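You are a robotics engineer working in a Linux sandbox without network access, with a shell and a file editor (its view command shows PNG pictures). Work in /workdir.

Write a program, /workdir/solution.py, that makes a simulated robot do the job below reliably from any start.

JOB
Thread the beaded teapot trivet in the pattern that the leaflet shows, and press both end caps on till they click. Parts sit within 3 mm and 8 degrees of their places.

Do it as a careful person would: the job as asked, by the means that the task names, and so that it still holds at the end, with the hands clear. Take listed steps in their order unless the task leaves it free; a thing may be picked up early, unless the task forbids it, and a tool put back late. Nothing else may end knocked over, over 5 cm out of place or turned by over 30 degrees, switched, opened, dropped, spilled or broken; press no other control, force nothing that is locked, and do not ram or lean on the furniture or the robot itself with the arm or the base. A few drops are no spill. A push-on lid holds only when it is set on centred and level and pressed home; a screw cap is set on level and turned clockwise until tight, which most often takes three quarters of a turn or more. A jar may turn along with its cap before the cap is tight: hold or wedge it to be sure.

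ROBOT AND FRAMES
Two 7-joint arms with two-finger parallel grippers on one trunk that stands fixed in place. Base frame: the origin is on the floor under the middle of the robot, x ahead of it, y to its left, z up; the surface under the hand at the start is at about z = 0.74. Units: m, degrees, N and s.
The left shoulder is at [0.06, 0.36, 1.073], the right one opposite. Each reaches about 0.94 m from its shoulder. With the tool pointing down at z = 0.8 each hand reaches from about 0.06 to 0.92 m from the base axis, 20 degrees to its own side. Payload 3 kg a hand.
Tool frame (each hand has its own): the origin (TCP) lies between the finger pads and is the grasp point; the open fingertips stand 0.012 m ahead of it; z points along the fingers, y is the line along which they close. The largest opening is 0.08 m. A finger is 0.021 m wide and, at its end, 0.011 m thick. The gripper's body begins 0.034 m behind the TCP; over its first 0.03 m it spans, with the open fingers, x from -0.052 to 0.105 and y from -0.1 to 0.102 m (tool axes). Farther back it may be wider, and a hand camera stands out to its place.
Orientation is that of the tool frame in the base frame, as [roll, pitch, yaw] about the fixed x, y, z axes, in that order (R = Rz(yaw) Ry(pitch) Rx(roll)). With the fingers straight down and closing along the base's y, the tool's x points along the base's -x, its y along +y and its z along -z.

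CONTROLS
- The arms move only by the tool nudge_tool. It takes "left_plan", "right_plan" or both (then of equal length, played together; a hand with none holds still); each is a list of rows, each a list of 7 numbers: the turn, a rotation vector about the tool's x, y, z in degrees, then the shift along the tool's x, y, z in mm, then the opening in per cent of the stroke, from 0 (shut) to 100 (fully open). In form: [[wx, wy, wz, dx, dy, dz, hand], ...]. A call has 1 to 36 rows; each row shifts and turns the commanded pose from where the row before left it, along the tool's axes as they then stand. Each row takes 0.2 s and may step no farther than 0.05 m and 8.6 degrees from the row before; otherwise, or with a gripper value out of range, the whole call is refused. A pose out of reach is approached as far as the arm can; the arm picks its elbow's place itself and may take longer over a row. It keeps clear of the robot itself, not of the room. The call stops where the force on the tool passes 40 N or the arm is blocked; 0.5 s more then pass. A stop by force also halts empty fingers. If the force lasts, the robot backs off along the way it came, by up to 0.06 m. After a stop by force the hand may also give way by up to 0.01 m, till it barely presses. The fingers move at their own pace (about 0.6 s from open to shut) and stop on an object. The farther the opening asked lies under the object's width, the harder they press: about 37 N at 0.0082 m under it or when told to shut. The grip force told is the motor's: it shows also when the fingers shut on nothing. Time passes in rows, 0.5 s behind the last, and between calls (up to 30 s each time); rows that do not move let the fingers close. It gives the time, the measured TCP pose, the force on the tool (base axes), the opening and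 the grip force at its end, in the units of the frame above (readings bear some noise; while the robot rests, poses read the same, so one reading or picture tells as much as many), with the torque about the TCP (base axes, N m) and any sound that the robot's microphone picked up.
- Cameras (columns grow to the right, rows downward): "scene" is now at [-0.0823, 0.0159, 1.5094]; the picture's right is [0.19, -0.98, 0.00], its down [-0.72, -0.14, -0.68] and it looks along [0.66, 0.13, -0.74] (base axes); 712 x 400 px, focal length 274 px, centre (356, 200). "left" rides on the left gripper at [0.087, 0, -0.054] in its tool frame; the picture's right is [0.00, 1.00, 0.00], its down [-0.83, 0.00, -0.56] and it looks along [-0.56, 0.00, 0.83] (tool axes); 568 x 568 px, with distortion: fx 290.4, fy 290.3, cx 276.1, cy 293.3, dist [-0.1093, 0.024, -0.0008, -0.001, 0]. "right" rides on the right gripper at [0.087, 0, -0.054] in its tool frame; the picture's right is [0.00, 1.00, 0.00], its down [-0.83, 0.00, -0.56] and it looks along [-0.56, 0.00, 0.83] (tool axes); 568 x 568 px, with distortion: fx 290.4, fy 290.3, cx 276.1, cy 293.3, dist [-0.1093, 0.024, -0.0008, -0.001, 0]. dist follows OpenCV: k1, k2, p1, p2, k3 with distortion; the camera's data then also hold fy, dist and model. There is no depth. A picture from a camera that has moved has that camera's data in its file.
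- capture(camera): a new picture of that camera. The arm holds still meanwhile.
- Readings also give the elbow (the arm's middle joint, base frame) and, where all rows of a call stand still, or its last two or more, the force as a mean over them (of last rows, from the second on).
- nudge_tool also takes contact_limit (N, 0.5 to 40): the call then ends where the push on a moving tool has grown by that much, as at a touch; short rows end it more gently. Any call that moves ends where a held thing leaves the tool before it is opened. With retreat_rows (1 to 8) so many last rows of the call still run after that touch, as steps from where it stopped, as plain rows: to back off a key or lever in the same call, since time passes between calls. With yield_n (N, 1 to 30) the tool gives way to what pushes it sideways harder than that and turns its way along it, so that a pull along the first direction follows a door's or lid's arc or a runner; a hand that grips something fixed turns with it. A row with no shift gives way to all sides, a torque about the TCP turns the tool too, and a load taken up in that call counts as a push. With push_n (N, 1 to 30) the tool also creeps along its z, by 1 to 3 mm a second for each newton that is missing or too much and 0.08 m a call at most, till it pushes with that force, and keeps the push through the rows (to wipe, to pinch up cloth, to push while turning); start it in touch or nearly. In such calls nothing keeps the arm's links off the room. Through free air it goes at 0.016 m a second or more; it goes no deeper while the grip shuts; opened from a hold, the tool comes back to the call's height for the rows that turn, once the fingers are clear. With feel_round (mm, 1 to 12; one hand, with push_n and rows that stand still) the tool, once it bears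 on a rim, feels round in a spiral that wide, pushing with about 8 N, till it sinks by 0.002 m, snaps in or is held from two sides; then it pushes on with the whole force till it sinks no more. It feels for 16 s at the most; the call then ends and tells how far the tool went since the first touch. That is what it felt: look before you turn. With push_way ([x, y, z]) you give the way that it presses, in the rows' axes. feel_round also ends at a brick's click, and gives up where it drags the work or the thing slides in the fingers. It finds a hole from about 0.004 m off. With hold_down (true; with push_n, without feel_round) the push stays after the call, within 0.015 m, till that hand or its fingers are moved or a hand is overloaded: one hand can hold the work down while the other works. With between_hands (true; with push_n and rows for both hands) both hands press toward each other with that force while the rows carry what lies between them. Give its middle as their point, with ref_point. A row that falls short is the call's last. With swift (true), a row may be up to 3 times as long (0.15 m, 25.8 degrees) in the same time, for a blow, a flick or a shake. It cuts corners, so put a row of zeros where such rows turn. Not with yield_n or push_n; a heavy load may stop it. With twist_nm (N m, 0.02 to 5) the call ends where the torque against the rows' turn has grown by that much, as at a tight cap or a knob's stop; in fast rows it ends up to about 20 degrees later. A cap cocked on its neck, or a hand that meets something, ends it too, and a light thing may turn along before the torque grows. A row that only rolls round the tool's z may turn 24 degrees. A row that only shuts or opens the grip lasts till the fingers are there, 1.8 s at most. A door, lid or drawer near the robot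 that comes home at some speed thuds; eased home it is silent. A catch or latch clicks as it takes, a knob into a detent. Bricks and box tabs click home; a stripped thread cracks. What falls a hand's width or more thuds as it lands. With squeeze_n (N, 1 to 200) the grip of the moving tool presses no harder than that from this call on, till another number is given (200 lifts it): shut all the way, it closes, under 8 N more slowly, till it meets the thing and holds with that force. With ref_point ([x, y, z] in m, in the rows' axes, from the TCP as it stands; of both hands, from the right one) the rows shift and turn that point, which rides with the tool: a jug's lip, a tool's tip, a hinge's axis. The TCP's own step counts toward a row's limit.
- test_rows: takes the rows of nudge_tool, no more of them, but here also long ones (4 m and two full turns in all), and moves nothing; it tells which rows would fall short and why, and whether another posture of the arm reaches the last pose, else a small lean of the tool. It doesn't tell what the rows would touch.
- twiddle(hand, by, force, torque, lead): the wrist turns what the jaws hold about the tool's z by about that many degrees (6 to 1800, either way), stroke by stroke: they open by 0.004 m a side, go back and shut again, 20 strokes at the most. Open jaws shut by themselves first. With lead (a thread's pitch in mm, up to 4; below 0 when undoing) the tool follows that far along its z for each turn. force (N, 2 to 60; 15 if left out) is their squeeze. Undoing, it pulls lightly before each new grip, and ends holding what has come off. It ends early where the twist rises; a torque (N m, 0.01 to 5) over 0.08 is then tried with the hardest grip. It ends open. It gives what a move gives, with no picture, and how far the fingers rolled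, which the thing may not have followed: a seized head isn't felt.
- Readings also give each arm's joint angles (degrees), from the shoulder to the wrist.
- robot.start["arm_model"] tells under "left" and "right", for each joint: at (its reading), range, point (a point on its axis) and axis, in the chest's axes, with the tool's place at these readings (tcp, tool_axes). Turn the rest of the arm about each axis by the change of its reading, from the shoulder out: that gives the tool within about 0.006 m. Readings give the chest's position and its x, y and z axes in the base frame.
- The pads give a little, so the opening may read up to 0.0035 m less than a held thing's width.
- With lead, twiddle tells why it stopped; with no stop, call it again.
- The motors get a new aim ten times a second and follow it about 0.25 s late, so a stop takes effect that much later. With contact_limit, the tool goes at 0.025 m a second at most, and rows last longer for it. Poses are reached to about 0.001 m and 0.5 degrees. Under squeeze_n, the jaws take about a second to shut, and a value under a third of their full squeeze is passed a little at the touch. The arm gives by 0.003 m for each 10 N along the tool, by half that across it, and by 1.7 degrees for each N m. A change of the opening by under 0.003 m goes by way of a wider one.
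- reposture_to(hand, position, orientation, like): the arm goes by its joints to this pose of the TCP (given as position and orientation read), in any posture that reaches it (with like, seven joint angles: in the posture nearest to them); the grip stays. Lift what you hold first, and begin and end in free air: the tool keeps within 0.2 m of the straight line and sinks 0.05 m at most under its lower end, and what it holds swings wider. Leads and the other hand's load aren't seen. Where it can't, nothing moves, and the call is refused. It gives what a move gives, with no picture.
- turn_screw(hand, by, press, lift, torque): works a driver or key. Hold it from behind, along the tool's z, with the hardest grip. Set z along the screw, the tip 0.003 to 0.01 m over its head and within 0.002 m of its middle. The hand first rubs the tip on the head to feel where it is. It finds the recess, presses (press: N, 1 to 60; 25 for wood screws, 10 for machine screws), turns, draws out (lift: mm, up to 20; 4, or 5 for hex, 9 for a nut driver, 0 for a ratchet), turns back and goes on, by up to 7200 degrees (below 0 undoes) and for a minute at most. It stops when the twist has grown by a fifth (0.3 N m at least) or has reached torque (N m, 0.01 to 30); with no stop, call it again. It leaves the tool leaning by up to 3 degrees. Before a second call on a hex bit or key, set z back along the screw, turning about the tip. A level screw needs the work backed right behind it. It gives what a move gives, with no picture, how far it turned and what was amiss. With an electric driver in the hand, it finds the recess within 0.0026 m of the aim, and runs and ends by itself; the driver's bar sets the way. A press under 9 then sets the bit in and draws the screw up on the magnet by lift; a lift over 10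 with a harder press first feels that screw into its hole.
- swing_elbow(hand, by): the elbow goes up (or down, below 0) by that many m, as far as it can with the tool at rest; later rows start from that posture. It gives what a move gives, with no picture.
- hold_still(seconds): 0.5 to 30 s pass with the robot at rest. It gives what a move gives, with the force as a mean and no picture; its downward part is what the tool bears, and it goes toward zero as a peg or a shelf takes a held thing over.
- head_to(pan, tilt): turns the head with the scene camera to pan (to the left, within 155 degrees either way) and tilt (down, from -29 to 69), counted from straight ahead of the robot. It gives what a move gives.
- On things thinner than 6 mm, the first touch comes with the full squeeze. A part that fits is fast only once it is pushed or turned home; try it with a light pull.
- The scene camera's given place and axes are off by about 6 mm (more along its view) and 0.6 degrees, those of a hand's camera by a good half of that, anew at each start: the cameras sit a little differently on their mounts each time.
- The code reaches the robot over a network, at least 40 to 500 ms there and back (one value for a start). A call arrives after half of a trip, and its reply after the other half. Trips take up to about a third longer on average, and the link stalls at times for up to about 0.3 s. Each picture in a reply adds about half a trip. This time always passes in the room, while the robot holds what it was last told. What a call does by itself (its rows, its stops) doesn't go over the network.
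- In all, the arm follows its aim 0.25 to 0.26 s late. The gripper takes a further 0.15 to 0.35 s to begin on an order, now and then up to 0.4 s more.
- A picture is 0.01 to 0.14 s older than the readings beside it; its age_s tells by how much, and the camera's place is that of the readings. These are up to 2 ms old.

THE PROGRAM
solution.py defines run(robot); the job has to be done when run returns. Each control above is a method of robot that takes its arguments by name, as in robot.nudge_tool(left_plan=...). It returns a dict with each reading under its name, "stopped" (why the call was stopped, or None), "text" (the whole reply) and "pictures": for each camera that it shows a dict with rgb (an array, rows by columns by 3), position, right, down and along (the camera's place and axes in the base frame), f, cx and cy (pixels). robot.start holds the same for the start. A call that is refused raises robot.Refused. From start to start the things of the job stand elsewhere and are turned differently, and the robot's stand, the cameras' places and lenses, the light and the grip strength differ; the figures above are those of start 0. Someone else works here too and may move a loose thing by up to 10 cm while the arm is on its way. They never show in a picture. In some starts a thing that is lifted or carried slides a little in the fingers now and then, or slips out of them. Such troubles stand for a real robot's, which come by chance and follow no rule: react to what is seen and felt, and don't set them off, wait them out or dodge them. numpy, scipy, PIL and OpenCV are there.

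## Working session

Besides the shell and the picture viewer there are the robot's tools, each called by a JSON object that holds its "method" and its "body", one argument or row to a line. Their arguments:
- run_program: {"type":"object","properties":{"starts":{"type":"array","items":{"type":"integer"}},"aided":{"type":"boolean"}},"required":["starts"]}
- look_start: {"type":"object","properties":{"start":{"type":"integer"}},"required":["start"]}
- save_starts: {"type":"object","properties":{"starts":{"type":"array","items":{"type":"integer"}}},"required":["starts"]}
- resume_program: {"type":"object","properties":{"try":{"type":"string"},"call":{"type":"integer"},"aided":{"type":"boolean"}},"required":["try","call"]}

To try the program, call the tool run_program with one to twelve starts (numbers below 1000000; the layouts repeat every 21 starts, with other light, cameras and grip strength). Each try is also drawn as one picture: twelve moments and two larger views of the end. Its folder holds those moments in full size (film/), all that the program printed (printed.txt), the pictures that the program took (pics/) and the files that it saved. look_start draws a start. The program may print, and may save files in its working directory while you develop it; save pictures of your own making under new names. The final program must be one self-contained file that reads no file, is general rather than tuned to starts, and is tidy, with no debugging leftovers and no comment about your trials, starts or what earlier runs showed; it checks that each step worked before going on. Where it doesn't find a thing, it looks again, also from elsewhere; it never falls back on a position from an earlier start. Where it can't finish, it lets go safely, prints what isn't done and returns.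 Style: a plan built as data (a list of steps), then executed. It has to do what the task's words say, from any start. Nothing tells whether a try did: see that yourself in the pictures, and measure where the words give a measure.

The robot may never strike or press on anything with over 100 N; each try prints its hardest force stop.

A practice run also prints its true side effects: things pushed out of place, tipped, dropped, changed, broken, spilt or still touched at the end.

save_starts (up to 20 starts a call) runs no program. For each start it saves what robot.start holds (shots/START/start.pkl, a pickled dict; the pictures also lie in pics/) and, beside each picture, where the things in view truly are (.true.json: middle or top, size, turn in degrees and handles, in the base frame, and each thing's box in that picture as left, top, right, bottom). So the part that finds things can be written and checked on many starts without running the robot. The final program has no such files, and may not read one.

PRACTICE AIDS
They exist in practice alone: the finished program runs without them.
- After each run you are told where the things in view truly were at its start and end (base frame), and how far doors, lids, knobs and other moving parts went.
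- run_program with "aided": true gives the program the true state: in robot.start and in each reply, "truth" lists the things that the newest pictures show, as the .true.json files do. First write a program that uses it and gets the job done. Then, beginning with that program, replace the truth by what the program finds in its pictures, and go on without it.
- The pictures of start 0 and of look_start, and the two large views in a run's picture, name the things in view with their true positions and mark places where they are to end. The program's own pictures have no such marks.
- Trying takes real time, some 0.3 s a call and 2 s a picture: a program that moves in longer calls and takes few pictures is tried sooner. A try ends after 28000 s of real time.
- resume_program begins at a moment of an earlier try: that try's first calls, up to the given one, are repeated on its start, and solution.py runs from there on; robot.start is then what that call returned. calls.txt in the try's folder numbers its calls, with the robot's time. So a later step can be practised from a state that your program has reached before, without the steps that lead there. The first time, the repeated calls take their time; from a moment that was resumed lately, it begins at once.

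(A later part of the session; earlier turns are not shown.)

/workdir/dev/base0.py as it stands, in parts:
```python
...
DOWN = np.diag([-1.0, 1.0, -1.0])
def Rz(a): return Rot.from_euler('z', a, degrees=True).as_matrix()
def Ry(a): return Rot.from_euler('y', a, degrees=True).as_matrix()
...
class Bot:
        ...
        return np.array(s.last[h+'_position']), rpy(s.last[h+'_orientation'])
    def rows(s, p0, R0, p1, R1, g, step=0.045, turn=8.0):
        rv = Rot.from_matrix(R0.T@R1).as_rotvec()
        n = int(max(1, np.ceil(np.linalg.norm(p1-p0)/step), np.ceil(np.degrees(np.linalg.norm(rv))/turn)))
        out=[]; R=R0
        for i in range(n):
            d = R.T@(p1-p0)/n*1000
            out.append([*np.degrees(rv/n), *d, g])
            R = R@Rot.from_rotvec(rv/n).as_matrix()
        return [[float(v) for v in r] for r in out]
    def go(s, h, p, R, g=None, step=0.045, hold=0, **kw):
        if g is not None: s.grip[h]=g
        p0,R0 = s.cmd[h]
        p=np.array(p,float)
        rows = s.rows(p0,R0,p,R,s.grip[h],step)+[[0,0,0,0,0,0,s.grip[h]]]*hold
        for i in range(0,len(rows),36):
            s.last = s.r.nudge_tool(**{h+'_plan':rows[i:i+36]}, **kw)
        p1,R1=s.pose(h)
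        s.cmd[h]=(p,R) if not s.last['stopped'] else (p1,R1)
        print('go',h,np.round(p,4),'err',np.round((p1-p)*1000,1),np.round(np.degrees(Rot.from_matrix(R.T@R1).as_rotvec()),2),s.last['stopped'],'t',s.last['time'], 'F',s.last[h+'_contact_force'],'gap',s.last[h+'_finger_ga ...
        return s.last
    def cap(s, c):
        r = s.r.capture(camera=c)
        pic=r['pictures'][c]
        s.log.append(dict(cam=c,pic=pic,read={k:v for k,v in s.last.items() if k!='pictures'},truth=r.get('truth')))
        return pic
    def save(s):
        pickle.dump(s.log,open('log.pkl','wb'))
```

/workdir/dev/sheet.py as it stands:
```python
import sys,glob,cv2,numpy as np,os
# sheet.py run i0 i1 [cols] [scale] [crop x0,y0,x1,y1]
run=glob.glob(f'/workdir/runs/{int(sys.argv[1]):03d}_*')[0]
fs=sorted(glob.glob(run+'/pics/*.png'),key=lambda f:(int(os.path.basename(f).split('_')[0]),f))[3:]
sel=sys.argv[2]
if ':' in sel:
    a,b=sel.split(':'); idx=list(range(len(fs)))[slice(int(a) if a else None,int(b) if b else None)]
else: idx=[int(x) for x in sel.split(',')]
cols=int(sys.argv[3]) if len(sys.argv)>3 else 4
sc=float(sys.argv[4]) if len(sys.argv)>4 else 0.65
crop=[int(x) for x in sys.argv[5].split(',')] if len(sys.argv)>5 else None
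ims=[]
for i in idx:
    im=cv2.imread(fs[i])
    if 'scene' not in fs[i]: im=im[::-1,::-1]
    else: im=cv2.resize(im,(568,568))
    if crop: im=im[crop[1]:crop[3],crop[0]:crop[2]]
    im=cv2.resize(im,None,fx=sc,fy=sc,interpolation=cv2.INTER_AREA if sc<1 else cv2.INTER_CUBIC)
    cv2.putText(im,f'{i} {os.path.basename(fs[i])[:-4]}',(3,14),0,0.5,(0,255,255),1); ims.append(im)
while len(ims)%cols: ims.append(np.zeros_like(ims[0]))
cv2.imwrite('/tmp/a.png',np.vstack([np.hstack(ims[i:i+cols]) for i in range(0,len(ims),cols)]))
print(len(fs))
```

View /tmp/a.png

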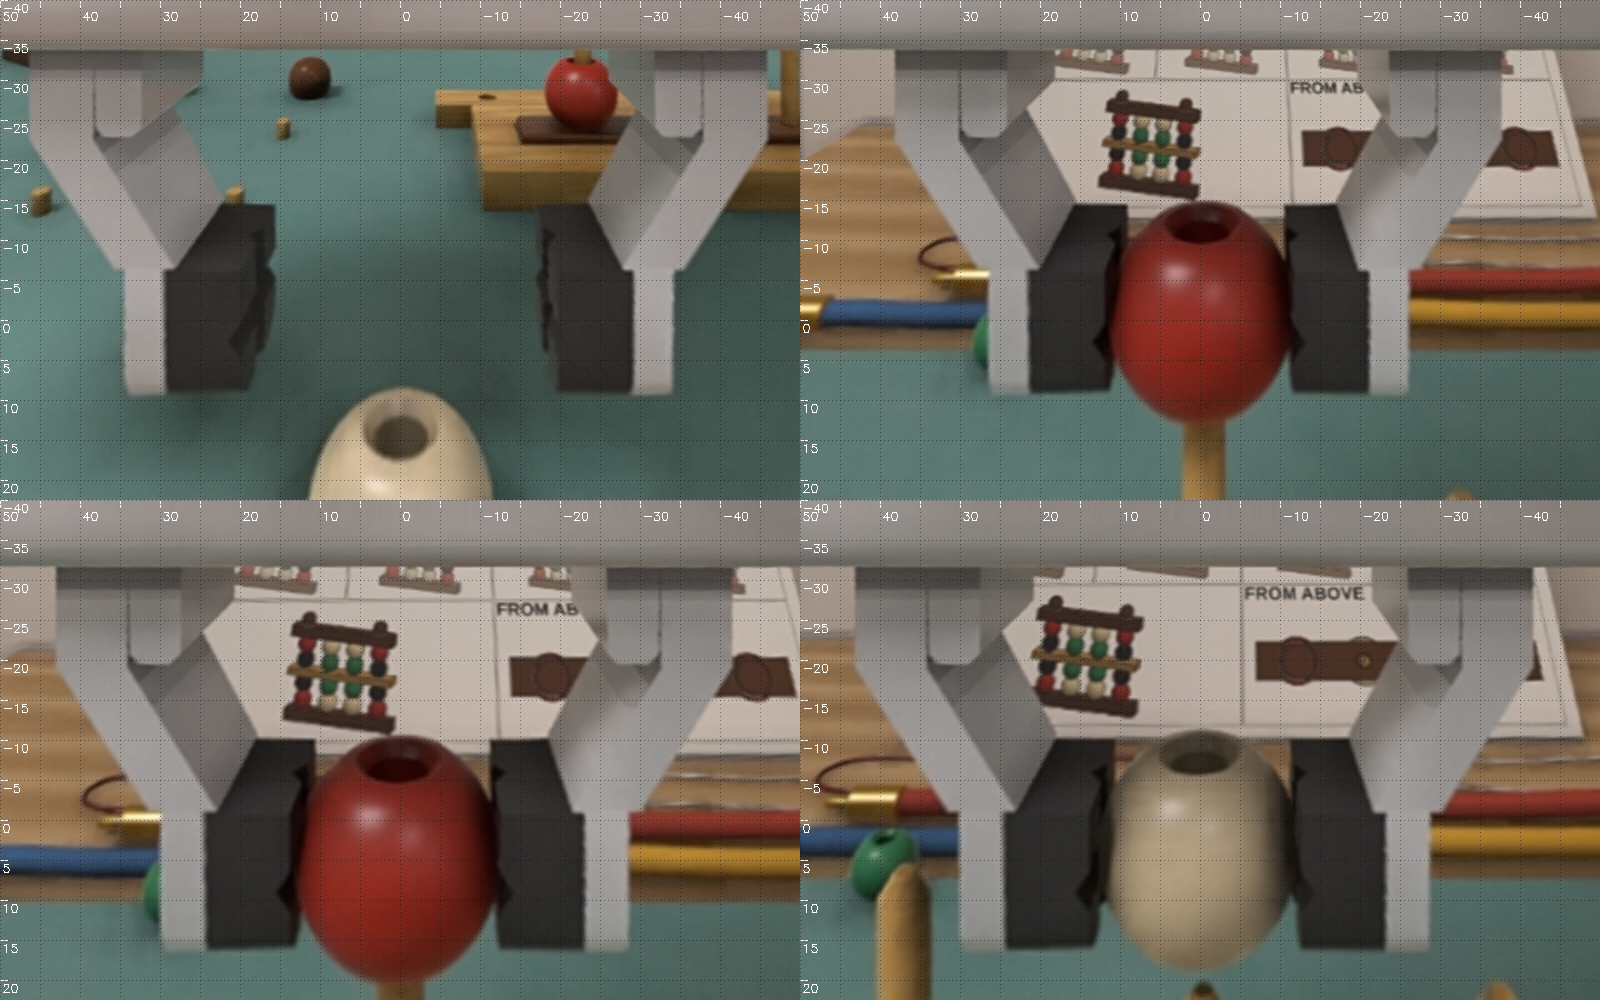

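View /tmp/b.png

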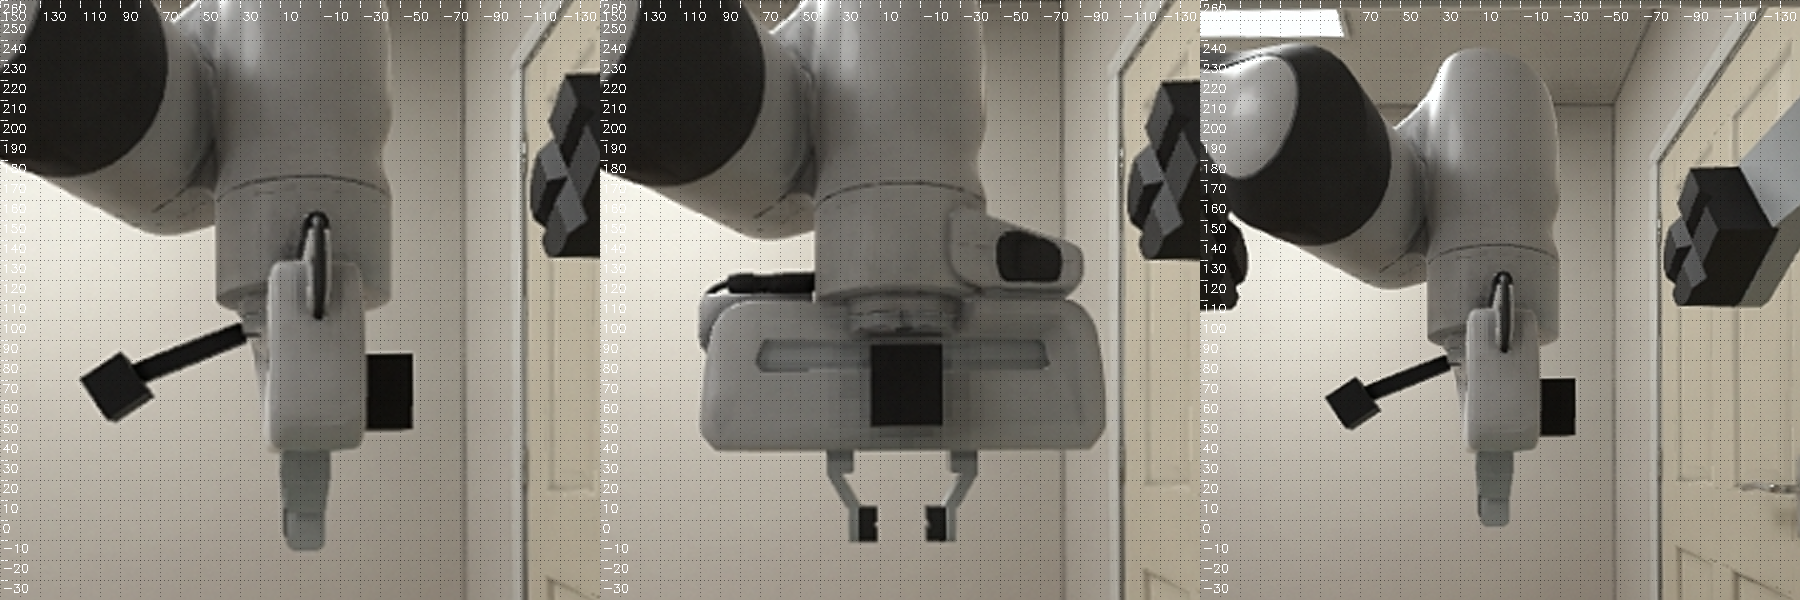

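```bash
cd /workdir; python3 - <<'EOF'
s=open('dev/base0.py').read()
old=s[s.index("    def rows("):s.index("    def go(")]
new='''    def rows(s, p0, R0, p1, R1, g, step=0.045, turn=8.0):
        rv = Rot.from_matrix(R0.T@R1).as_rotvec()
        L = max(np.linalg.norm(p1-p0)/step, np.degrees(np.linalg.norm(rv))/turn, 1e-6)
        tail=[t for t in (0.5,0.2,0.06) if t<L*0.6]
        while sum(tail)>0.8*L: tail.pop(0)
        n=int(np.ceil(L-sum(tail)))
        fr=[(L-sum(tail))/n/L]*n+[t/L for t in tail]
        out=[]; R=R0
        for f in fr:
            d = R.T@(p1-p0)*f*1000
            out.append([*np.degrees(rv*f), *d, g])
            R = R@Rot.from_rotvec(rv*f).as_matrix()
        return [[float(v) for v in r] for r in out]
'''
s=s.replace(old,new).replace("s.last['stopped'],'t'","(s.last['stopped'] or '')[:40],'t'")
open('dev/base0.py','w').write(s)
EOF
cat dev/base0.py > solution.py; cat >> solution.py <<'EOF'

NOM=np.array([0.087,0,-0.054])
def run(robot):
    b = Bot(robot); h='left'
    b.go('right',[0.45,-0.35,1.05],DOWN)
    def true():
        pic=b.cap(h); Rc=np.column_stack([pic['right'],pic['down'],pic['along']])
        s,c=0.5621,0.8271
        R=Rc@np.column_stack([[0,1,0],[-c,0,-s],[-s,0,c]]).T
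        return pic['position']-R@NOM,R
    def fine(p,R):
        b.go(h,p,R)
        q,Rq=true(); print('   true err',np.round((q-p)*1000,1),np.round(np.degrees(Rot.from_matrix(Rq@R.T).as_rotvec()),2))
        return np.clip(p-q,-0.004,0.004)
    def tr(name):
        for t in b.last.get('truth') or []:
            if name in t['name']: print('    ',t)
    def extra():
        print('    ',[l for l in b.last['text'].split('\n') if not any(l.startswith(k) for k in ('time','left_','right_','chest','head','left joints'))],b.last.get('left_mean force'))
    rods=[np.array([0.6555,y,z]) for y,z in ((0.2095,0.894),(0.1735,0.880),(0.1375,0.880),(0.1015,0.894))]
    R9=Rz(90)@DOWN
    # dark bar
    P=np.array([0.773,0.447,0.765]); R=Rz(56)@DOWN
    b.go(h,[*P[:2],0.95],R,g=50)
    e=fine(P+[0,0,0.03],R)
    b.go(h,P+e,R); true()
    b.last=robot.nudge_tool(left_plan=[[0,0,0,0,0,0,0]],squeeze_n=200); b.grip[h]=0; print(b.last['left_finger_gap'],b.last['left_gripper_force']); b.cap(h)
    b.go(h,[*P[:2],0.93],R); b.cap(h); tr('bar')
    R=R9
    T=np.array([0.6555,0.1555,0.894+0.013+0.005])
    b.go(h,[*T[:2],0.93],R)
    e=fine(T,R); tr('bar')
    b.go(h,T+e-[0,0,0.034],R,contact_limit=5); extra(); b.cap(h)
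    b.go(h,b.cmd[h][0],R,g=45,hold=2); extra(); b.cap(h); 
    b.go(h,[*T[:2],0.95],R); tr('bar')
    for P,k,dx in (((0.55,0.198),1,0.002),((0.522,0.265),2,0.003)):
        P=np.array([*P,0.765])
        b.go(h,[*P[:2],0.95],DOWN,g=50)
        e=fine(P+[0,0,0.03],DOWN)
        b.go(h,P+e,DOWN); q,_=true(); print(q)
        b.last=robot.nudge_tool(left_plan=[[0,0,0,0,0,0,0]],squeeze_n=200); b.grip[h]=0; print(b.last['left_finger_gap'],b.last['left_gripper_force']); b.cap(h)
        b.go(h,[*P[:2],0.93],DOWN)
        T=rods[k]+[dx,0,0.013+0.006]
        b.go(h,[*T[:2],0.93],R9)
        e=fine(T,R9)
        for i in range(1,7):
            b.go(h,T+e-[0,0,0.004*i],R9,hold=2); extra()
            if b.last['left_contact_force'][2]>12: break
        b.cap(h)
        b.go(h,b.cmd[h][0],R9,g=45,hold=2); extra(); b.cap(h)
        b.go(h,[*T[:2],0.95],R9)
    # cap
    P=np.array([0.738,0.32,0.765])
    b.go(h,[*P[:2],0.95],DOWN,g=50)
    e=fine(P+[0,0,0.03],DOWN)
    b.go(h,P+e,DOWN); b.cap(h)
    b.last=robot.nudge_tool(left_plan=[[0,0,0,0,0,0,0]],squeeze_n=200); b.grip[h]=0; print(b.last['left_finger_gap'],b.last['left_gripper_force']); b.cap(h)
    b.go(h,[*P[:2],0.93],DOWN)
    T=rods[0]+[0,0,0.013+0.004]
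    b.go(h,[*T[:2],0.93],R9)
    e=fine(T,R9)
    for i in range(1,14):
        b.go(h,T+e-[0,0,0.002+0.002*i],R9,hold=2); extra()
        if b.last['left_contact_force'][2]>30: break
    q,_=true(); print(q)
    b.go(h,b.cmd[h][0],R9,g=45,hold=2); extra(); b.cap(h)
    b.go(h,[*T[:2],0.95],R9)
    b.go(h,[0.58,0.16,0.92],Ry(-30)@DOWN,g=100); b.cap(h); tr('')
    b.save()
EOF
```

```text
(no output)
```

{"method": "run_program", "body": {
  "starts": [0],
  "aided": true
}}

```text
start 0: the program ran to its end; ended at 123 s after 90 calls; force stops 0; side effects: none; picture: runs/007_start0/film.png
truly, at the start (base frame, m): large red bead middle [0.803, -0.02, 0.763], turned 3.0 degrees; large cream bead middle [0.822, -0.098, 0.763], turned 24.0 degrees; large cream bead middle [0.725, -0.019, 0.763], turned 94.0 degrees; large red bead middle [0.55, 0.198, 0.763], turned -131.0 degrees; large black bead middle [0.549, -0.025, 0.763], turned -174.0 degrees; large green bead middle [0.547, 0.121, 0.763], turned 129.0 degrees; large green bead middle [0.702, -0.077, 0.763], turned 80.0 degrees; large black bead middle [0.552, -0.157, 0.763], turned -24.0 degrees; large black bead middle [0.654, 0.459, 0.763], turned 112.0 degrees; large green bead middle [0.857, 0.312, 0.763], turned -44.0 degrees; large green bead middle [0.626, 0.509, 0.763], turned 163.0 degrees; large black bead middle [0.673, 0.387, 0.763], turned 71.0 degrees; large red bead middle [0.552, -0.074, 0.763], turned -139.0 degrees; large cream bead middle [0.522, 0.265, 0.763], turned -96.0 degrees; large cream bead middle [0.551, 0.393, 0.763], turned 155.0 degrees; large red bead middle [0.759, -0.114, 0.763], turned 21.0 degrees
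truly, at the end (base frame, m): large red bead middle [0.803, -0.02, 0.763], turned 3.0 degrees; large cream bead middle [0.822, -0.098, 0.763], turned 24.0 degrees; large cream bead middle [0.725, -0.019, 0.763], turned 94.0 degrees; large red bead middle [0.656, 0.173, 0.795], turned -44.0 degrees; large black bead middle [0.549, -0.025, 0.763], turned -174.0 degrees; large green bead middle [0.547, 0.121, 0.763], turned 129.0 degrees; large green bead middle [0.702, -0.077, 0.763], turned 80.0 degrees; large black bead middle [0.552, -0.157, 0.763], turned -24.0 degrees; large green bead middle [0.857, 0.312, 0.763], turned -44.0 degrees; large green bead middle [0.626, 0.509, 0.763], turned 163.0 degrees; large black bead middle [0.673, 0.387, 0.763], turned 71.0 degrees; large red bead middle [0.552, -0.074, 0.763], turned -139.0 degrees; large cream bead middle [0.655, 0.137, 0.795], turned -45.0 degrees; large cream bead middle [0.551, 0.393, 0.763], turned 155.0 degrees; large red bead middle [0.759, -0.114, 0.763], turned 21.0 degrees; thin pale bar middle [0.704, 0.184, 0.757], turned -90.0 degrees
05 -0.    0.09]  t 122.4 F [-0.1, 0.3, -0.1] gap 0.08 0.1
     {'name': 'large red bead', 'centre': [0.803, -0.02, 0.763], 'size': [0.025, 0.025, 0.022], 'yaw': 3.0, 'tilt': 0, 'foot_top_z': [0.752, 0.774]}
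     {'name': 'large cream bead', 'centre': [0.822, -0.098, 0.763], 'size': [0.025, 0.025, 0.022], 'yaw': 24.0, 'tilt': 0, 'foot_top_z': [0.752, 0.774]}
     {'name': 'large cream bead', 'centre': [0.725, -0.019, 0.763], 'size': [0.025, 0.025, 0.022], 'yaw': 94.0, 'tilt': 0, 'foot_top_z': [0.752, 0.774]}
     {'name': 'large red bead', 'centre': [0.656, 0.173, 0.795], 'size': [0.025, 0.025, 0.022], 'yaw': -44.0, 'tilt': 0, 'foot_top_z': [0.784, 0.806]}
     {'name': 'large black bead', 'centre': [0.549, -0.025, 0.763], 'size': [0.025, 0.025, 0.022], 'yaw': -174.0, 'tilt': 0, 'foot_top_z': [0.752, 0.774]}
     {'name': 'large green bead', 'centre': [0.547, 0.121, 0.763], 'size': [0.025, 0.025, 0.022], 'yaw': 129.0, 'tilt': 0, 'foot_top_z': [0.752, 0.774]}
     {'name': 'large green bead', 'centre': [0.702, -0.077, 0.763], 'size': [0.025, 0.025, 0.022], 'yaw': 80.0, 'tilt': 0, 'foot_top_z': [0.752, 0.774]}
     {'name': 'large black bead', 'centre': [0.552, -0.157, 0.763], 'size': [0.025, 0.025, 0.022], 'yaw': -24.0, 'tilt': 0, 'foot_top_z': [0.752, 0.774]}
     {'name': 'large black bead', 'centre': [0.654, 0.459, 0.763], 'size': [0.025, 0.025, 0.022], 'yaw': 112.0, 'tilt': 0, 'foot_top_z': [0.752, 0.774]}
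     {'name': 'large green bead', 'centre': [0.857, 0.312, 0.763], 'size': [0.025, 0.025, 0.022], 'yaw': -44.0, 'tilt': 0, 'foot_top_z': [0.752, 0.774]}
     {'name': 'large green bead', 'centre': [0.626, 0.509, 0.763], 'size': [0.025, 0.025, 0.022], 'yaw': 163.0, 'tilt': 0, 'foot_top_z': [0.752, 0.774]}
     {'name': 'large black bead', 'centre': [0.673, 0.387, 0.763], 'size': [0.025, 0.025, 0.022], 'yaw': 71.0, 'tilt': 0, 'foot_top_z': [0.752, 0.774]}
     {'name': 'large red bead', 'centre': [0.552, -0.074, 0.763], 'size': [0.025, 0.025, 0.022], 'yaw': -139.0, 'tilt': 0, 'foot_top_z': [0.752, 0.774]}
     {'name': 'large cream bead', 'centre': [0.655, 0.137, 0.795], 'size': [0.025, 0.025, 0.022], 'yaw': -45.0, 'tilt': 0, 'foot_top_z': [0.784, 0.806]}
     {'name': 'large cream bead', 'centre': [0.551, 0.393, 0.763], 'size': [0.025, 0.025, 0.022], 'yaw': 155.0, 'tilt': 0, 'foot_top_z': [0.752, 0.774]}
     {'name': 'large red bead', 'centre': [0.759, -0.114, 0.763], 'size': [0.025, 0.025, 0.022], 'yaw': 21.0, 'tilt': 0, 'foot_top_z': [0.752, 0.774]}
```

```bash
cd /workdir; grep -v "'name': 'large" runs/007_start0/printed.txt | sed 's/go left//; s/ \+/ /g' | cut -c1-200 | awk '/^ ?\[\] /{printf "%s\n",$0;next}{print}' | head -95; python3 dev/sheet.py 7 : 6 0.5
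```

```text
go right [ 0.45 -0.35 1.05] err [ 0.2 -1. 0.3] [ 0. -0. -0.] t 2.1 F [-0.8, -0.6, -0.4] gap 0.08 0.0
 [0.773 0.447 0.95 ] err [-0.4 1.6 0.6] [-0.1 -0.1 0.1] t 4.8 F [0.1, -0.2, -1.1] gap 0.0399 0.0
 [0.773 0.447 0.795] err [-0.2 -0.7 -0.3] [-0.1 -0.1 0.1] t 6.7 F [0.8, 0.0, -0.1] gap 0.0399 0.0
 true err [ 0.6 0.4 -0.9] [ 0.14 -0.01 -0.19]
 [0.7724 0.4466 0.7659] err [ 0.1 -0.2 -0.9] [-0.1 -0.1 0.2] t 8.4 F [-0.1, 0.4, 0.2] gap 0.0399 0.0
0.019 37.0
 [0.773 0.447 0.93 ] err [-1.5 0.4 -0.3] [-0.1 -0.1 0.2] t 12.6 F [-0.3, -0.4, -0.2] gap 0.019 36.4
 [0.6555 0.1555 0.93 ] err [ 0.8 0.5 -0.3] [-0.1 0.1 0.2] t 15.7 F [-0.7, -0.5, 0.0] gap 0.019 37.3
 [0.6555 0.1555 0.912 ] err [ 0.1 0.6 -0.4] [-0.1 0.1 0.2] t 17.2 F [-0.7, 0.3, -0.3] gap 0.019 37.0
 true err [ 0.8 1.8 -0.9] [-0.16 0.03 -0.2 ]
 [0.6547 0.1537 0.8789] err [ 0.6 0.5 -0.1] [-0.1 0.1 0.2] t 19.6 F [0.4, 0.0, -0.5] gap 0.019 37.1
 [] None
 [0.6547 0.1537 0.8789] err [0.7 0.5 0.1] [-0.1 0.1 0.2] t 21.7 F [-0.1, -0.1, 0.1] gap 0.0362 0.1
 ['heard: thud'] [-0.21, -0.21, 0.1]
 [0.6555 0.1555 0.95 ] err [-0.3 0.3 0.9] [-0.1 0.1 0.2] t 23.6 F [0.3, -1.1, -0.5] gap 0.0362 0.1
 [0.55 0.198 0.95 ] err [-0.2 0.4 0.2] [-0.1 -0.2 0.2] t 27.1 F [0.0, 0.3, -1.3] gap 0.04 0.0
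 [0.55 0.198 0.795] err [ 0.5 0.7 -1.2] [-0.1 -0.2 0.2] t 29.1 F [0.4, -0.1, -0.7] gap 0.04 0.0
 true err [ 1.5 1. -2.1] [ 0.08 -0.22 -0.21]
 [0.5485 0.197 0.7671] err [ 0.5 0.5 -0.6] [-0.1 -0.2 0.2] t 30.7 F [-0.2, 0.1, 0.2] gap 0.04 0.0
[0.55000711 0.19786498 0.76542272]
0.0233 36.9
 [0.55 0.198 0.93 ] err [-0.3 0.4 0. ] [-0.1 -0.2 0.1] t 34.7 F [0.4, -0.4, -0.7] gap 0.0233 36.8
 [0.6575 0.1735 0.93 ] err [ 0.5 0.5 -0.1] [-0. 0.2 -0. ] t 38.2 F [0.1, -0.1, -0.2] gap 0.0233 37.4
 [0.6575 0.1735 0.899 ] err [ 0.2 -0.1 -0.2] [-0. 0.2 0.1] t 39.5 F [0.0, -0.6, 0.7] gap 0.0233 36.6
 true err [ 0.5 1. -1.2] [-0.18 -0.06 -0.13]
 [0.657 0.1725 0.8962] err [-0.2 -0.6 -0.9] [-0. 0.2 0.1] t 41.2 F [0.0, 0.1, -0.1] gap 0.0233 37.1
 [] [0.04, 0.04, -0.19]
 [0.657 0.1725 0.8922] err [-0. -0.5 -0.7] [-0. 0.2 0.1] t 42.6 F [-0.5, 0.5, -0.2] gap 0.0233 36.7
 [] [-0.08, 0.0, 0.14]
 [0.657 0.1725 0.8882] err [-0.2 -0.6 -0.5] [-0. 0.2 0.1] t 43.9 F [0.8, 0.1, -0.6] gap 0.0233 37.0
 [] [-0.01, 0.16, 0.13]
 [0.657 0.1725 0.8842] err [-0.2 -0.8 -0.7] [-0. 0.2 0.1] t 45.3 F [0.4, 0.3, -0.5] gap 0.0233 37.2
 [] [-0.18, -0.08, -0.11]
 [0.657 0.1725 0.8802] err [-0.3 -0.2 -0.7] [-0. 0.2 0.1] t 46.6 F [-0.1, -0.1, -0.6] gap 0.0233 37.7
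 [] [-0.1, -0.1, -0.15]
 [0.657 0.1725 0.8762] err [-0.4 -0.2 -1.2] [-0. 0.2 0.1] t 47.9 F [0.1, -0.1, 0.3] gap 0.0233 37.6
 [] [-0.17, -0.11, 0.39]
 [0.657 0.1725 0.8762] err [-0.4 -0.2 -1.2] [-0. 0.2 0.1] t 49.8 F [-0.5, 0.6, 0.2] gap 0.0361 0.1
 [] [0.17, 0.07, -0.13]
 [0.6575 0.1735 0.95 ] err [ 0.1 0.9 -1.9] [0.1 0.2 0.1] t 51.7 F [0.1, -0.3, 0.5] gap 0.0361 0.0
 [0.522 0.265 0.95 ] err [1.2 0.6 0.3] [ 0. -0.1 0.2] t 55.2 F [-0.2, 0.2, -0.3] gap 0.0402 0.0
 [0.522 0.265 0.795] err [ 0.4 0.5 -0.4] [ 0. -0.1 0.1] t 57.2 F [0.3, 0.8, 0.2] gap 0.0402 0.0
 true err [ 1. 1.1 -1.2] [-0.01 -0.1 -0.19]
 [0.521 0.2639 0.7662] err [ 0.2 0.7 -0.7] [ 0. -0.1 0.2] t 58.9 F [-0.9, -0.3, 0.0] gap 0.0402 0.0
[0.52201356 0.26510989 0.76428026]
0.0234 37.0
 [0.522 0.265 0.93 ] err [-0.6 0.7 -0.6] [ 0. -0.1 0.2] t 62.9 F [1.0, 0.6, -0.7] gap 0.0234 36.9
 [0.6585 0.1375 0.93 ] err [-1.1 0.6 -0.9] [0.1 0.3 0.3] t 66.4 F [-0.3, -0.4, -0.6] gap 0.0234 37.2
 [0.6585 0.1375 0.899 ] err [-0.5 1.1 -1. ] [ 0. -0. -0.1] t 67.8 F [0.1, 1.5, 0.3] gap 0.0234 36.9
 true err [ 0.1 2. -2.2] [ 0.01 -0.07 0.01]
 [0.6584 0.1355 0.8972] err [-0.1 0.9 -0.9] [ 0.1 -0. -0. ] t 69.5 F [0.0, 0.5, -0.4] gap 0.0234 36.8
 [] [0.07, 0.14, 0.41]
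 [0.6584 0.1355 0.8932] err [0.4 0.2 0.2] [ 0.1 -0. -0. ] t 70.8 F [0.8, 0.2, 1.4] gap 0.0234 37.4
 [] [0.02, 0.58, 0.98]
 [0.6584 0.1355 0.8892] err [0.4 0.3 4.1] [ 0.2 -0. -0. ] t 72.1 F [-0.4, -0.2, 7.1] gap 0.0234 36.8
 [] [-0.26, -0.37, 7.58]
 [0.6584 0.1355 0.8852] err [-0.1 0.6 -1.1] [ 0. -0. -0.1] t 73.4 F [0.0, 0.8, 0.2] gap 0.0234 36.8
 [] [-0.03, 0.14, 1.49]
 [0.6584 0.1355 0.8812] err [ 0. 0.5 -0.6] [ 0. -0. -0.] t 74.8 F [-0.6, 1.0, 0.5] gap 0.0234 36.8
 [] [-0.18, -0.12, -0.04]
 [0.6584 0.1355 0.8772] err [0. 0.7 0. ] [ 0. -0. -0.] t 76.1 F [-0.6, 0.3, -1.0] gap 0.0234 37.2
 [] [0.01, -0.08, -0.04]
 [0.6584 0.1355 0.8772] err [0. 0.6 0. ] [ 0. -0. -0.] t 78.2 F [0.6, 0.9, -1.1] gap 0.0365 0.0
 [] [-0.01, 0.12, -0.03]
 [0.6585 0.1375 0.95 ] err [ 0.5 -0.3 -0.4] [ 0.1 -0. -0. ] t 80.1 F [0.0, 0.0, 0.1] gap 0.0365 0.1
 [0.738 0.32 0.95 ] err [-0.3 0.7 -1.1] [ 0. 0.2 -0.2] t 83.6 F [-0.2, -0.8, 0.3] gap 0.0405 0.0
 [0.738 0.32 0.795] err [ 0. 1. -0.6] [ 0. 0.1 -0.3] t 85.5 F [0.1, -0.3, 0.5] gap 0.0405 0.1
 true err [ 1. 1.4 -2.1] [-0.01 0.13 0.23]
 [0.737 0.3186 0.7671] err [-0.4 -0.5 -0.4] [ 0. 0.2 -0.2] t 87.2 F [-0.1, 0.4, 0.2] gap 0.0405 0.1
0.0187 36.9
 [0.738 0.32 0.93 ] err [ 0.5 0. -0.3] [-0. 0.2 0.2] t 91.3 F [-0.3, -0.6, 0.1] gap 0.0187 36.2
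 [0.6555 0.2095 0.93 ] err [ 0.4 0.6 -0.3] [-0.1 0.1 0.1] t 94.9 F [0.2, -1.0, -0.8] gap 0.0187 36.5
 [0.6555 0.2095 0.911 ] err [-0.4 0.7 -1. ] [-0.1 0.1 0.1] t 96.3 F [0.9, 0.4, -0.2] gap 0.0187 36.8
 true err [ 0.3 1.9 -2. ] [-0.16 0.08 -0.14]
 [0.6552 0.2076 0.909 ] err [-0.6 0.4 -0.9] [-0.1 0.1 0.1] t 98.0 F [-0.7, 0.1, -0.5] gap 0.0187 37.4
 [] [-0.3, 0.11, -0.03]
 [0.6552 0.2076 0.907 ] err [-0.6 0.4 -0.3] [-0.1 0.1 0.1] t 99.4 F [0.6, -1.2, 0.0] gap 0.0187 36.9
 [] [-0.07, 0.2, -0.18]
 [0.6552 0.2076 0.905 ] err [-0.5 0.4 -0.4] [-0.1 0.1 0.1] t 100.7 F [-0.5, -0.1, -0.8] gap 0.0187 36.9
 [] [-0.07, 0.05, -0.02]
 [0.6552 0.2076 0.903 ] err [-0.5 0.3 -0.4] [-0.1 0.1 0.1] t 102.0 F [0.3, -0.4, 0.6] gap 0.0187 37.1
 [] [0.13, -0.18, 0.07]
 [0.6552 0.2076 0.901 ] err [-0.3 0.5 -0.7] [-0.1 0.1 0.1] t 103.4 F [0.6, 1.3, -0.6] gap 0.0187 37.1
 [] [-0.08, 0.11, 0.29]
 [0.6552 0.2076 0.899 ] err [-0.4 0.4 -0.1] [-0.1 0.1 0.1] t 104.7 F [0.1, 0.1, -0.2] gap 0.0187 37.3
 [] [0.03, -0.34, -0.16]
 [0.6552 0.2076 0.897 ] err [-1.2 0.1 0.3] [-0. 0.1 0.1] t 106.0 F [-0.5, 1.3, 2.5] gap 0.0187 37.0
 [] [0.01, 0.37, 2.15]
 [0.6552 0.2076 0.895 ] err [-0.3 0.1 1.9] [0.1 0.2 0.1] t 107.4 F [-0.4, 1.3, 5.3] gap 0.0187 37.3
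 [] [-0.04, 0.43, 5.17]
 [0.6552 0.2076 0.893 ] err [ 0.2 -0.1 3.6] [0.1 0.2 0.1] t 108.7 F [-0.4, 1.6, 7.7] gap 0.0187 37.1
 [] [-0.19, 0.67, 7.57]
 [0.6552 0.2076 0.891 ] err [0.2 0.1 4.8] [0.3 0.2 0.1] t 110.0 F [-0.8, 0.4, 10.6] gap 0.0187 37.0
 ['heard: snap'] [0.47, 0.02, 9.7]
 [0.6552 0.2076 0.889 ] err [ 0.6 -0.1 6.7] [0.3 0.2 0.1] t 111.4 F [0.0, 1.7, 13.2] gap 0.0187 36.9
26
```

View /tmp/a.png

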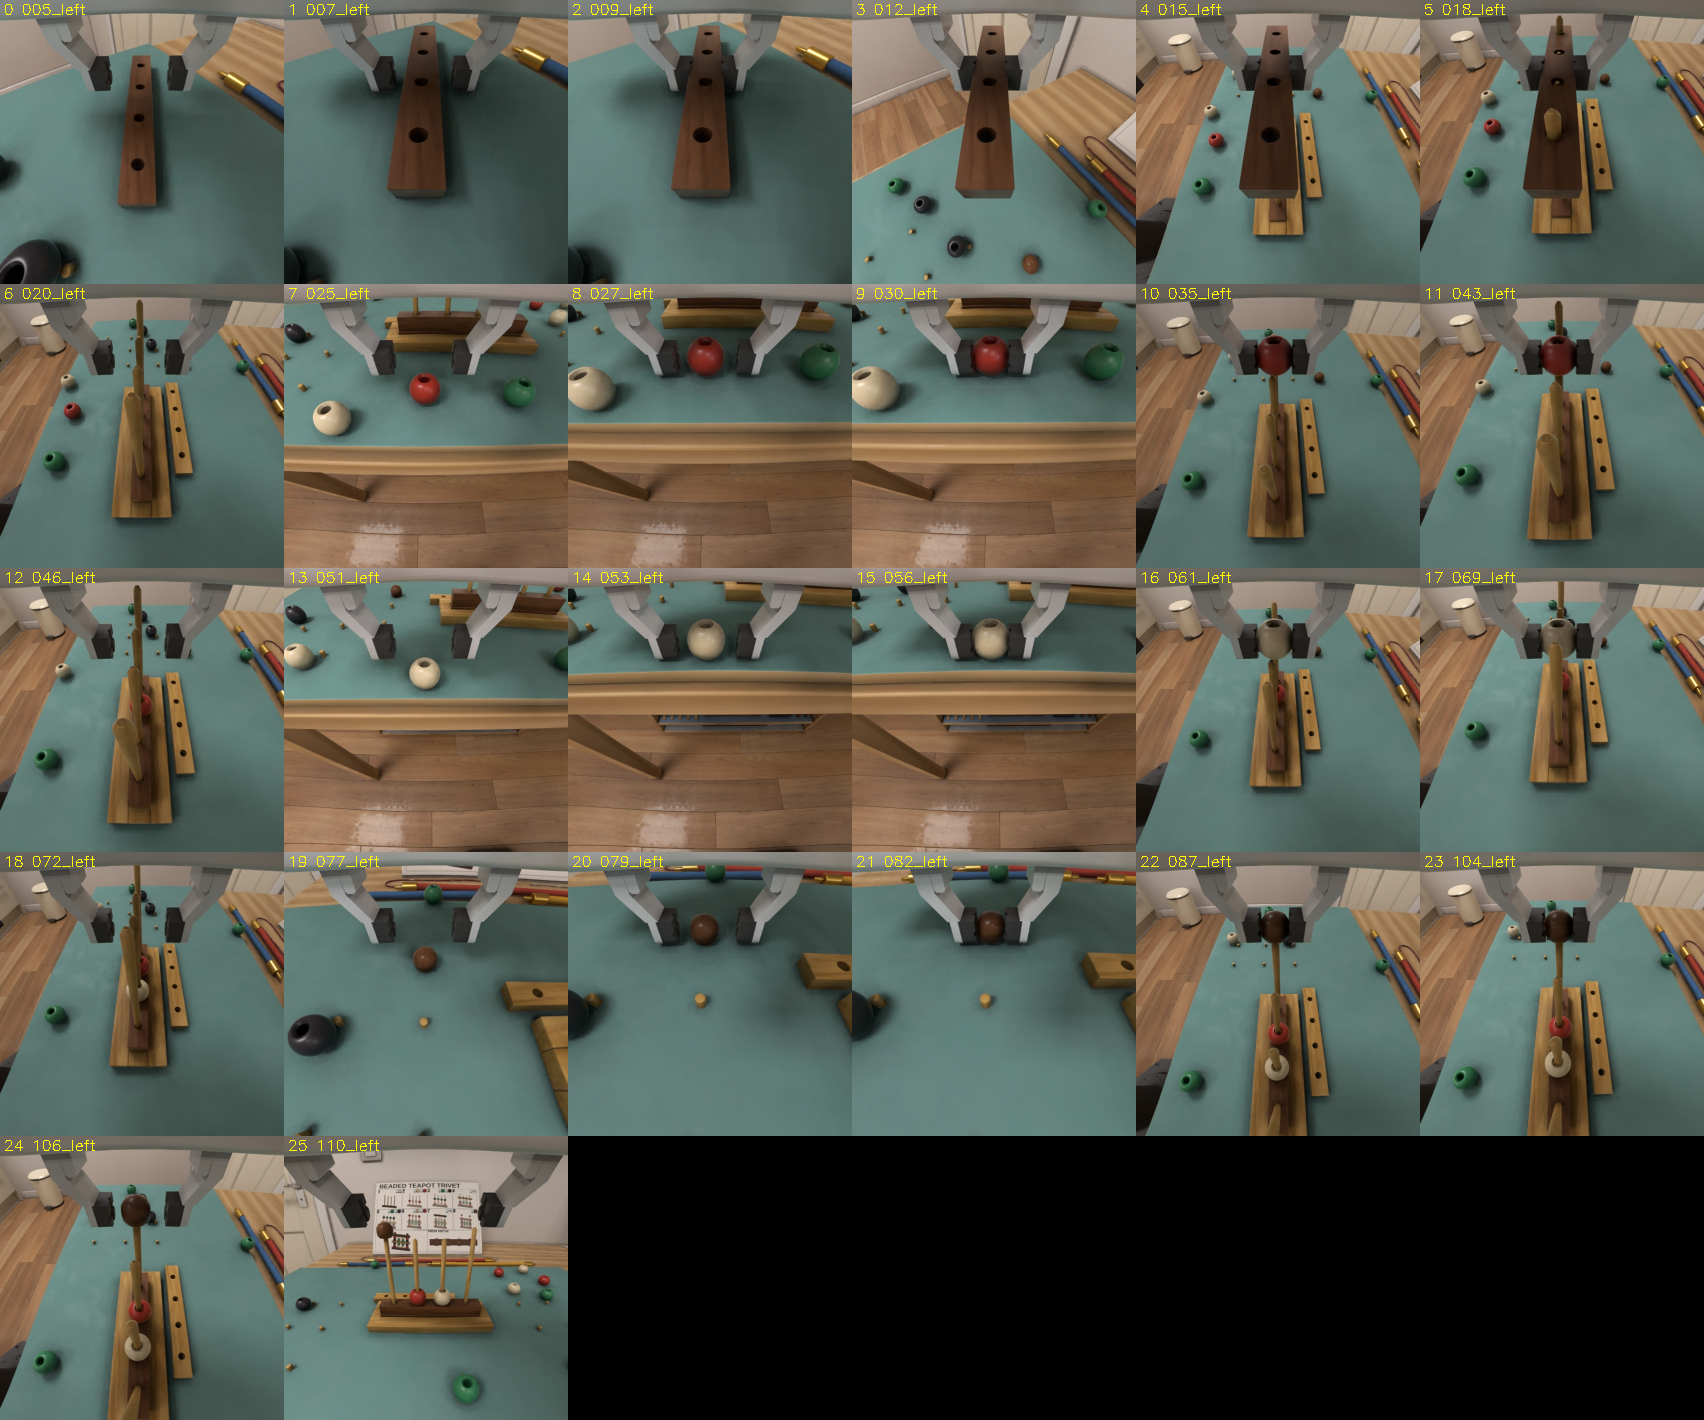

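```bash
cd /workdir; cat dev/base0.py > solution.py; cat >> solution.py <<'EOF'

def run(robot):
    b = Bot(robot); h='left'
    key=round(robot.start['left_position'][0],2),round(robot.start['left_position'][1],2)
    T={(0.46,0.34):[(0.909,0.18),(0.88,0.09)],(0.46,0.24):[(0.831,0.295),(0.845,0.135)],(0.53,0.22):[(0.865,-0.03)],(0.61,0.18):[(0.878,0.226)],(0.49,0.27):[(0.90,0.15)]}[key]
    b.go('right',[0.45,-0.40,1.05],DOWN)
    for x,y in T:
        P=np.array([x,y,0.755])
        for yaw,tilt,up in ((0,-25,0.05),(-60,-25,0.05),(0,0,0.09),(-110,-10,0.06)):
            R=Rz(yaw)@Ry(tilt)@DOWN
            p=P+R@np.array([0.01,0,-up])
            sh=np.array([0.06,0.36,0])
            for k in range(10):
                w=p-R[:,2]*0.207-[0.06,0.36,1.073]
                if np.linalg.norm(w)<0.775: break
                d=p-sh; d[2]=0; p=p-0.012*d/np.linalg.norm(d)
            b.go(h,[*p[:2],0.96],R); b.go(h,p,R)
            for t in b.last.get('truth') or []:
                if 'bead' not in t['name'] or t['tilt']>5: print('    ',t)
            b.cap(h)
            b.go(h,[*p[:2],0.96],R)
    for t in b.last.get('truth') or []:
        if 'bead' not in t['name'] or t['tilt']>5: print('    ',t)
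    b.save()
    print('\n'*600)
EOF
```

```text
(no output)
```

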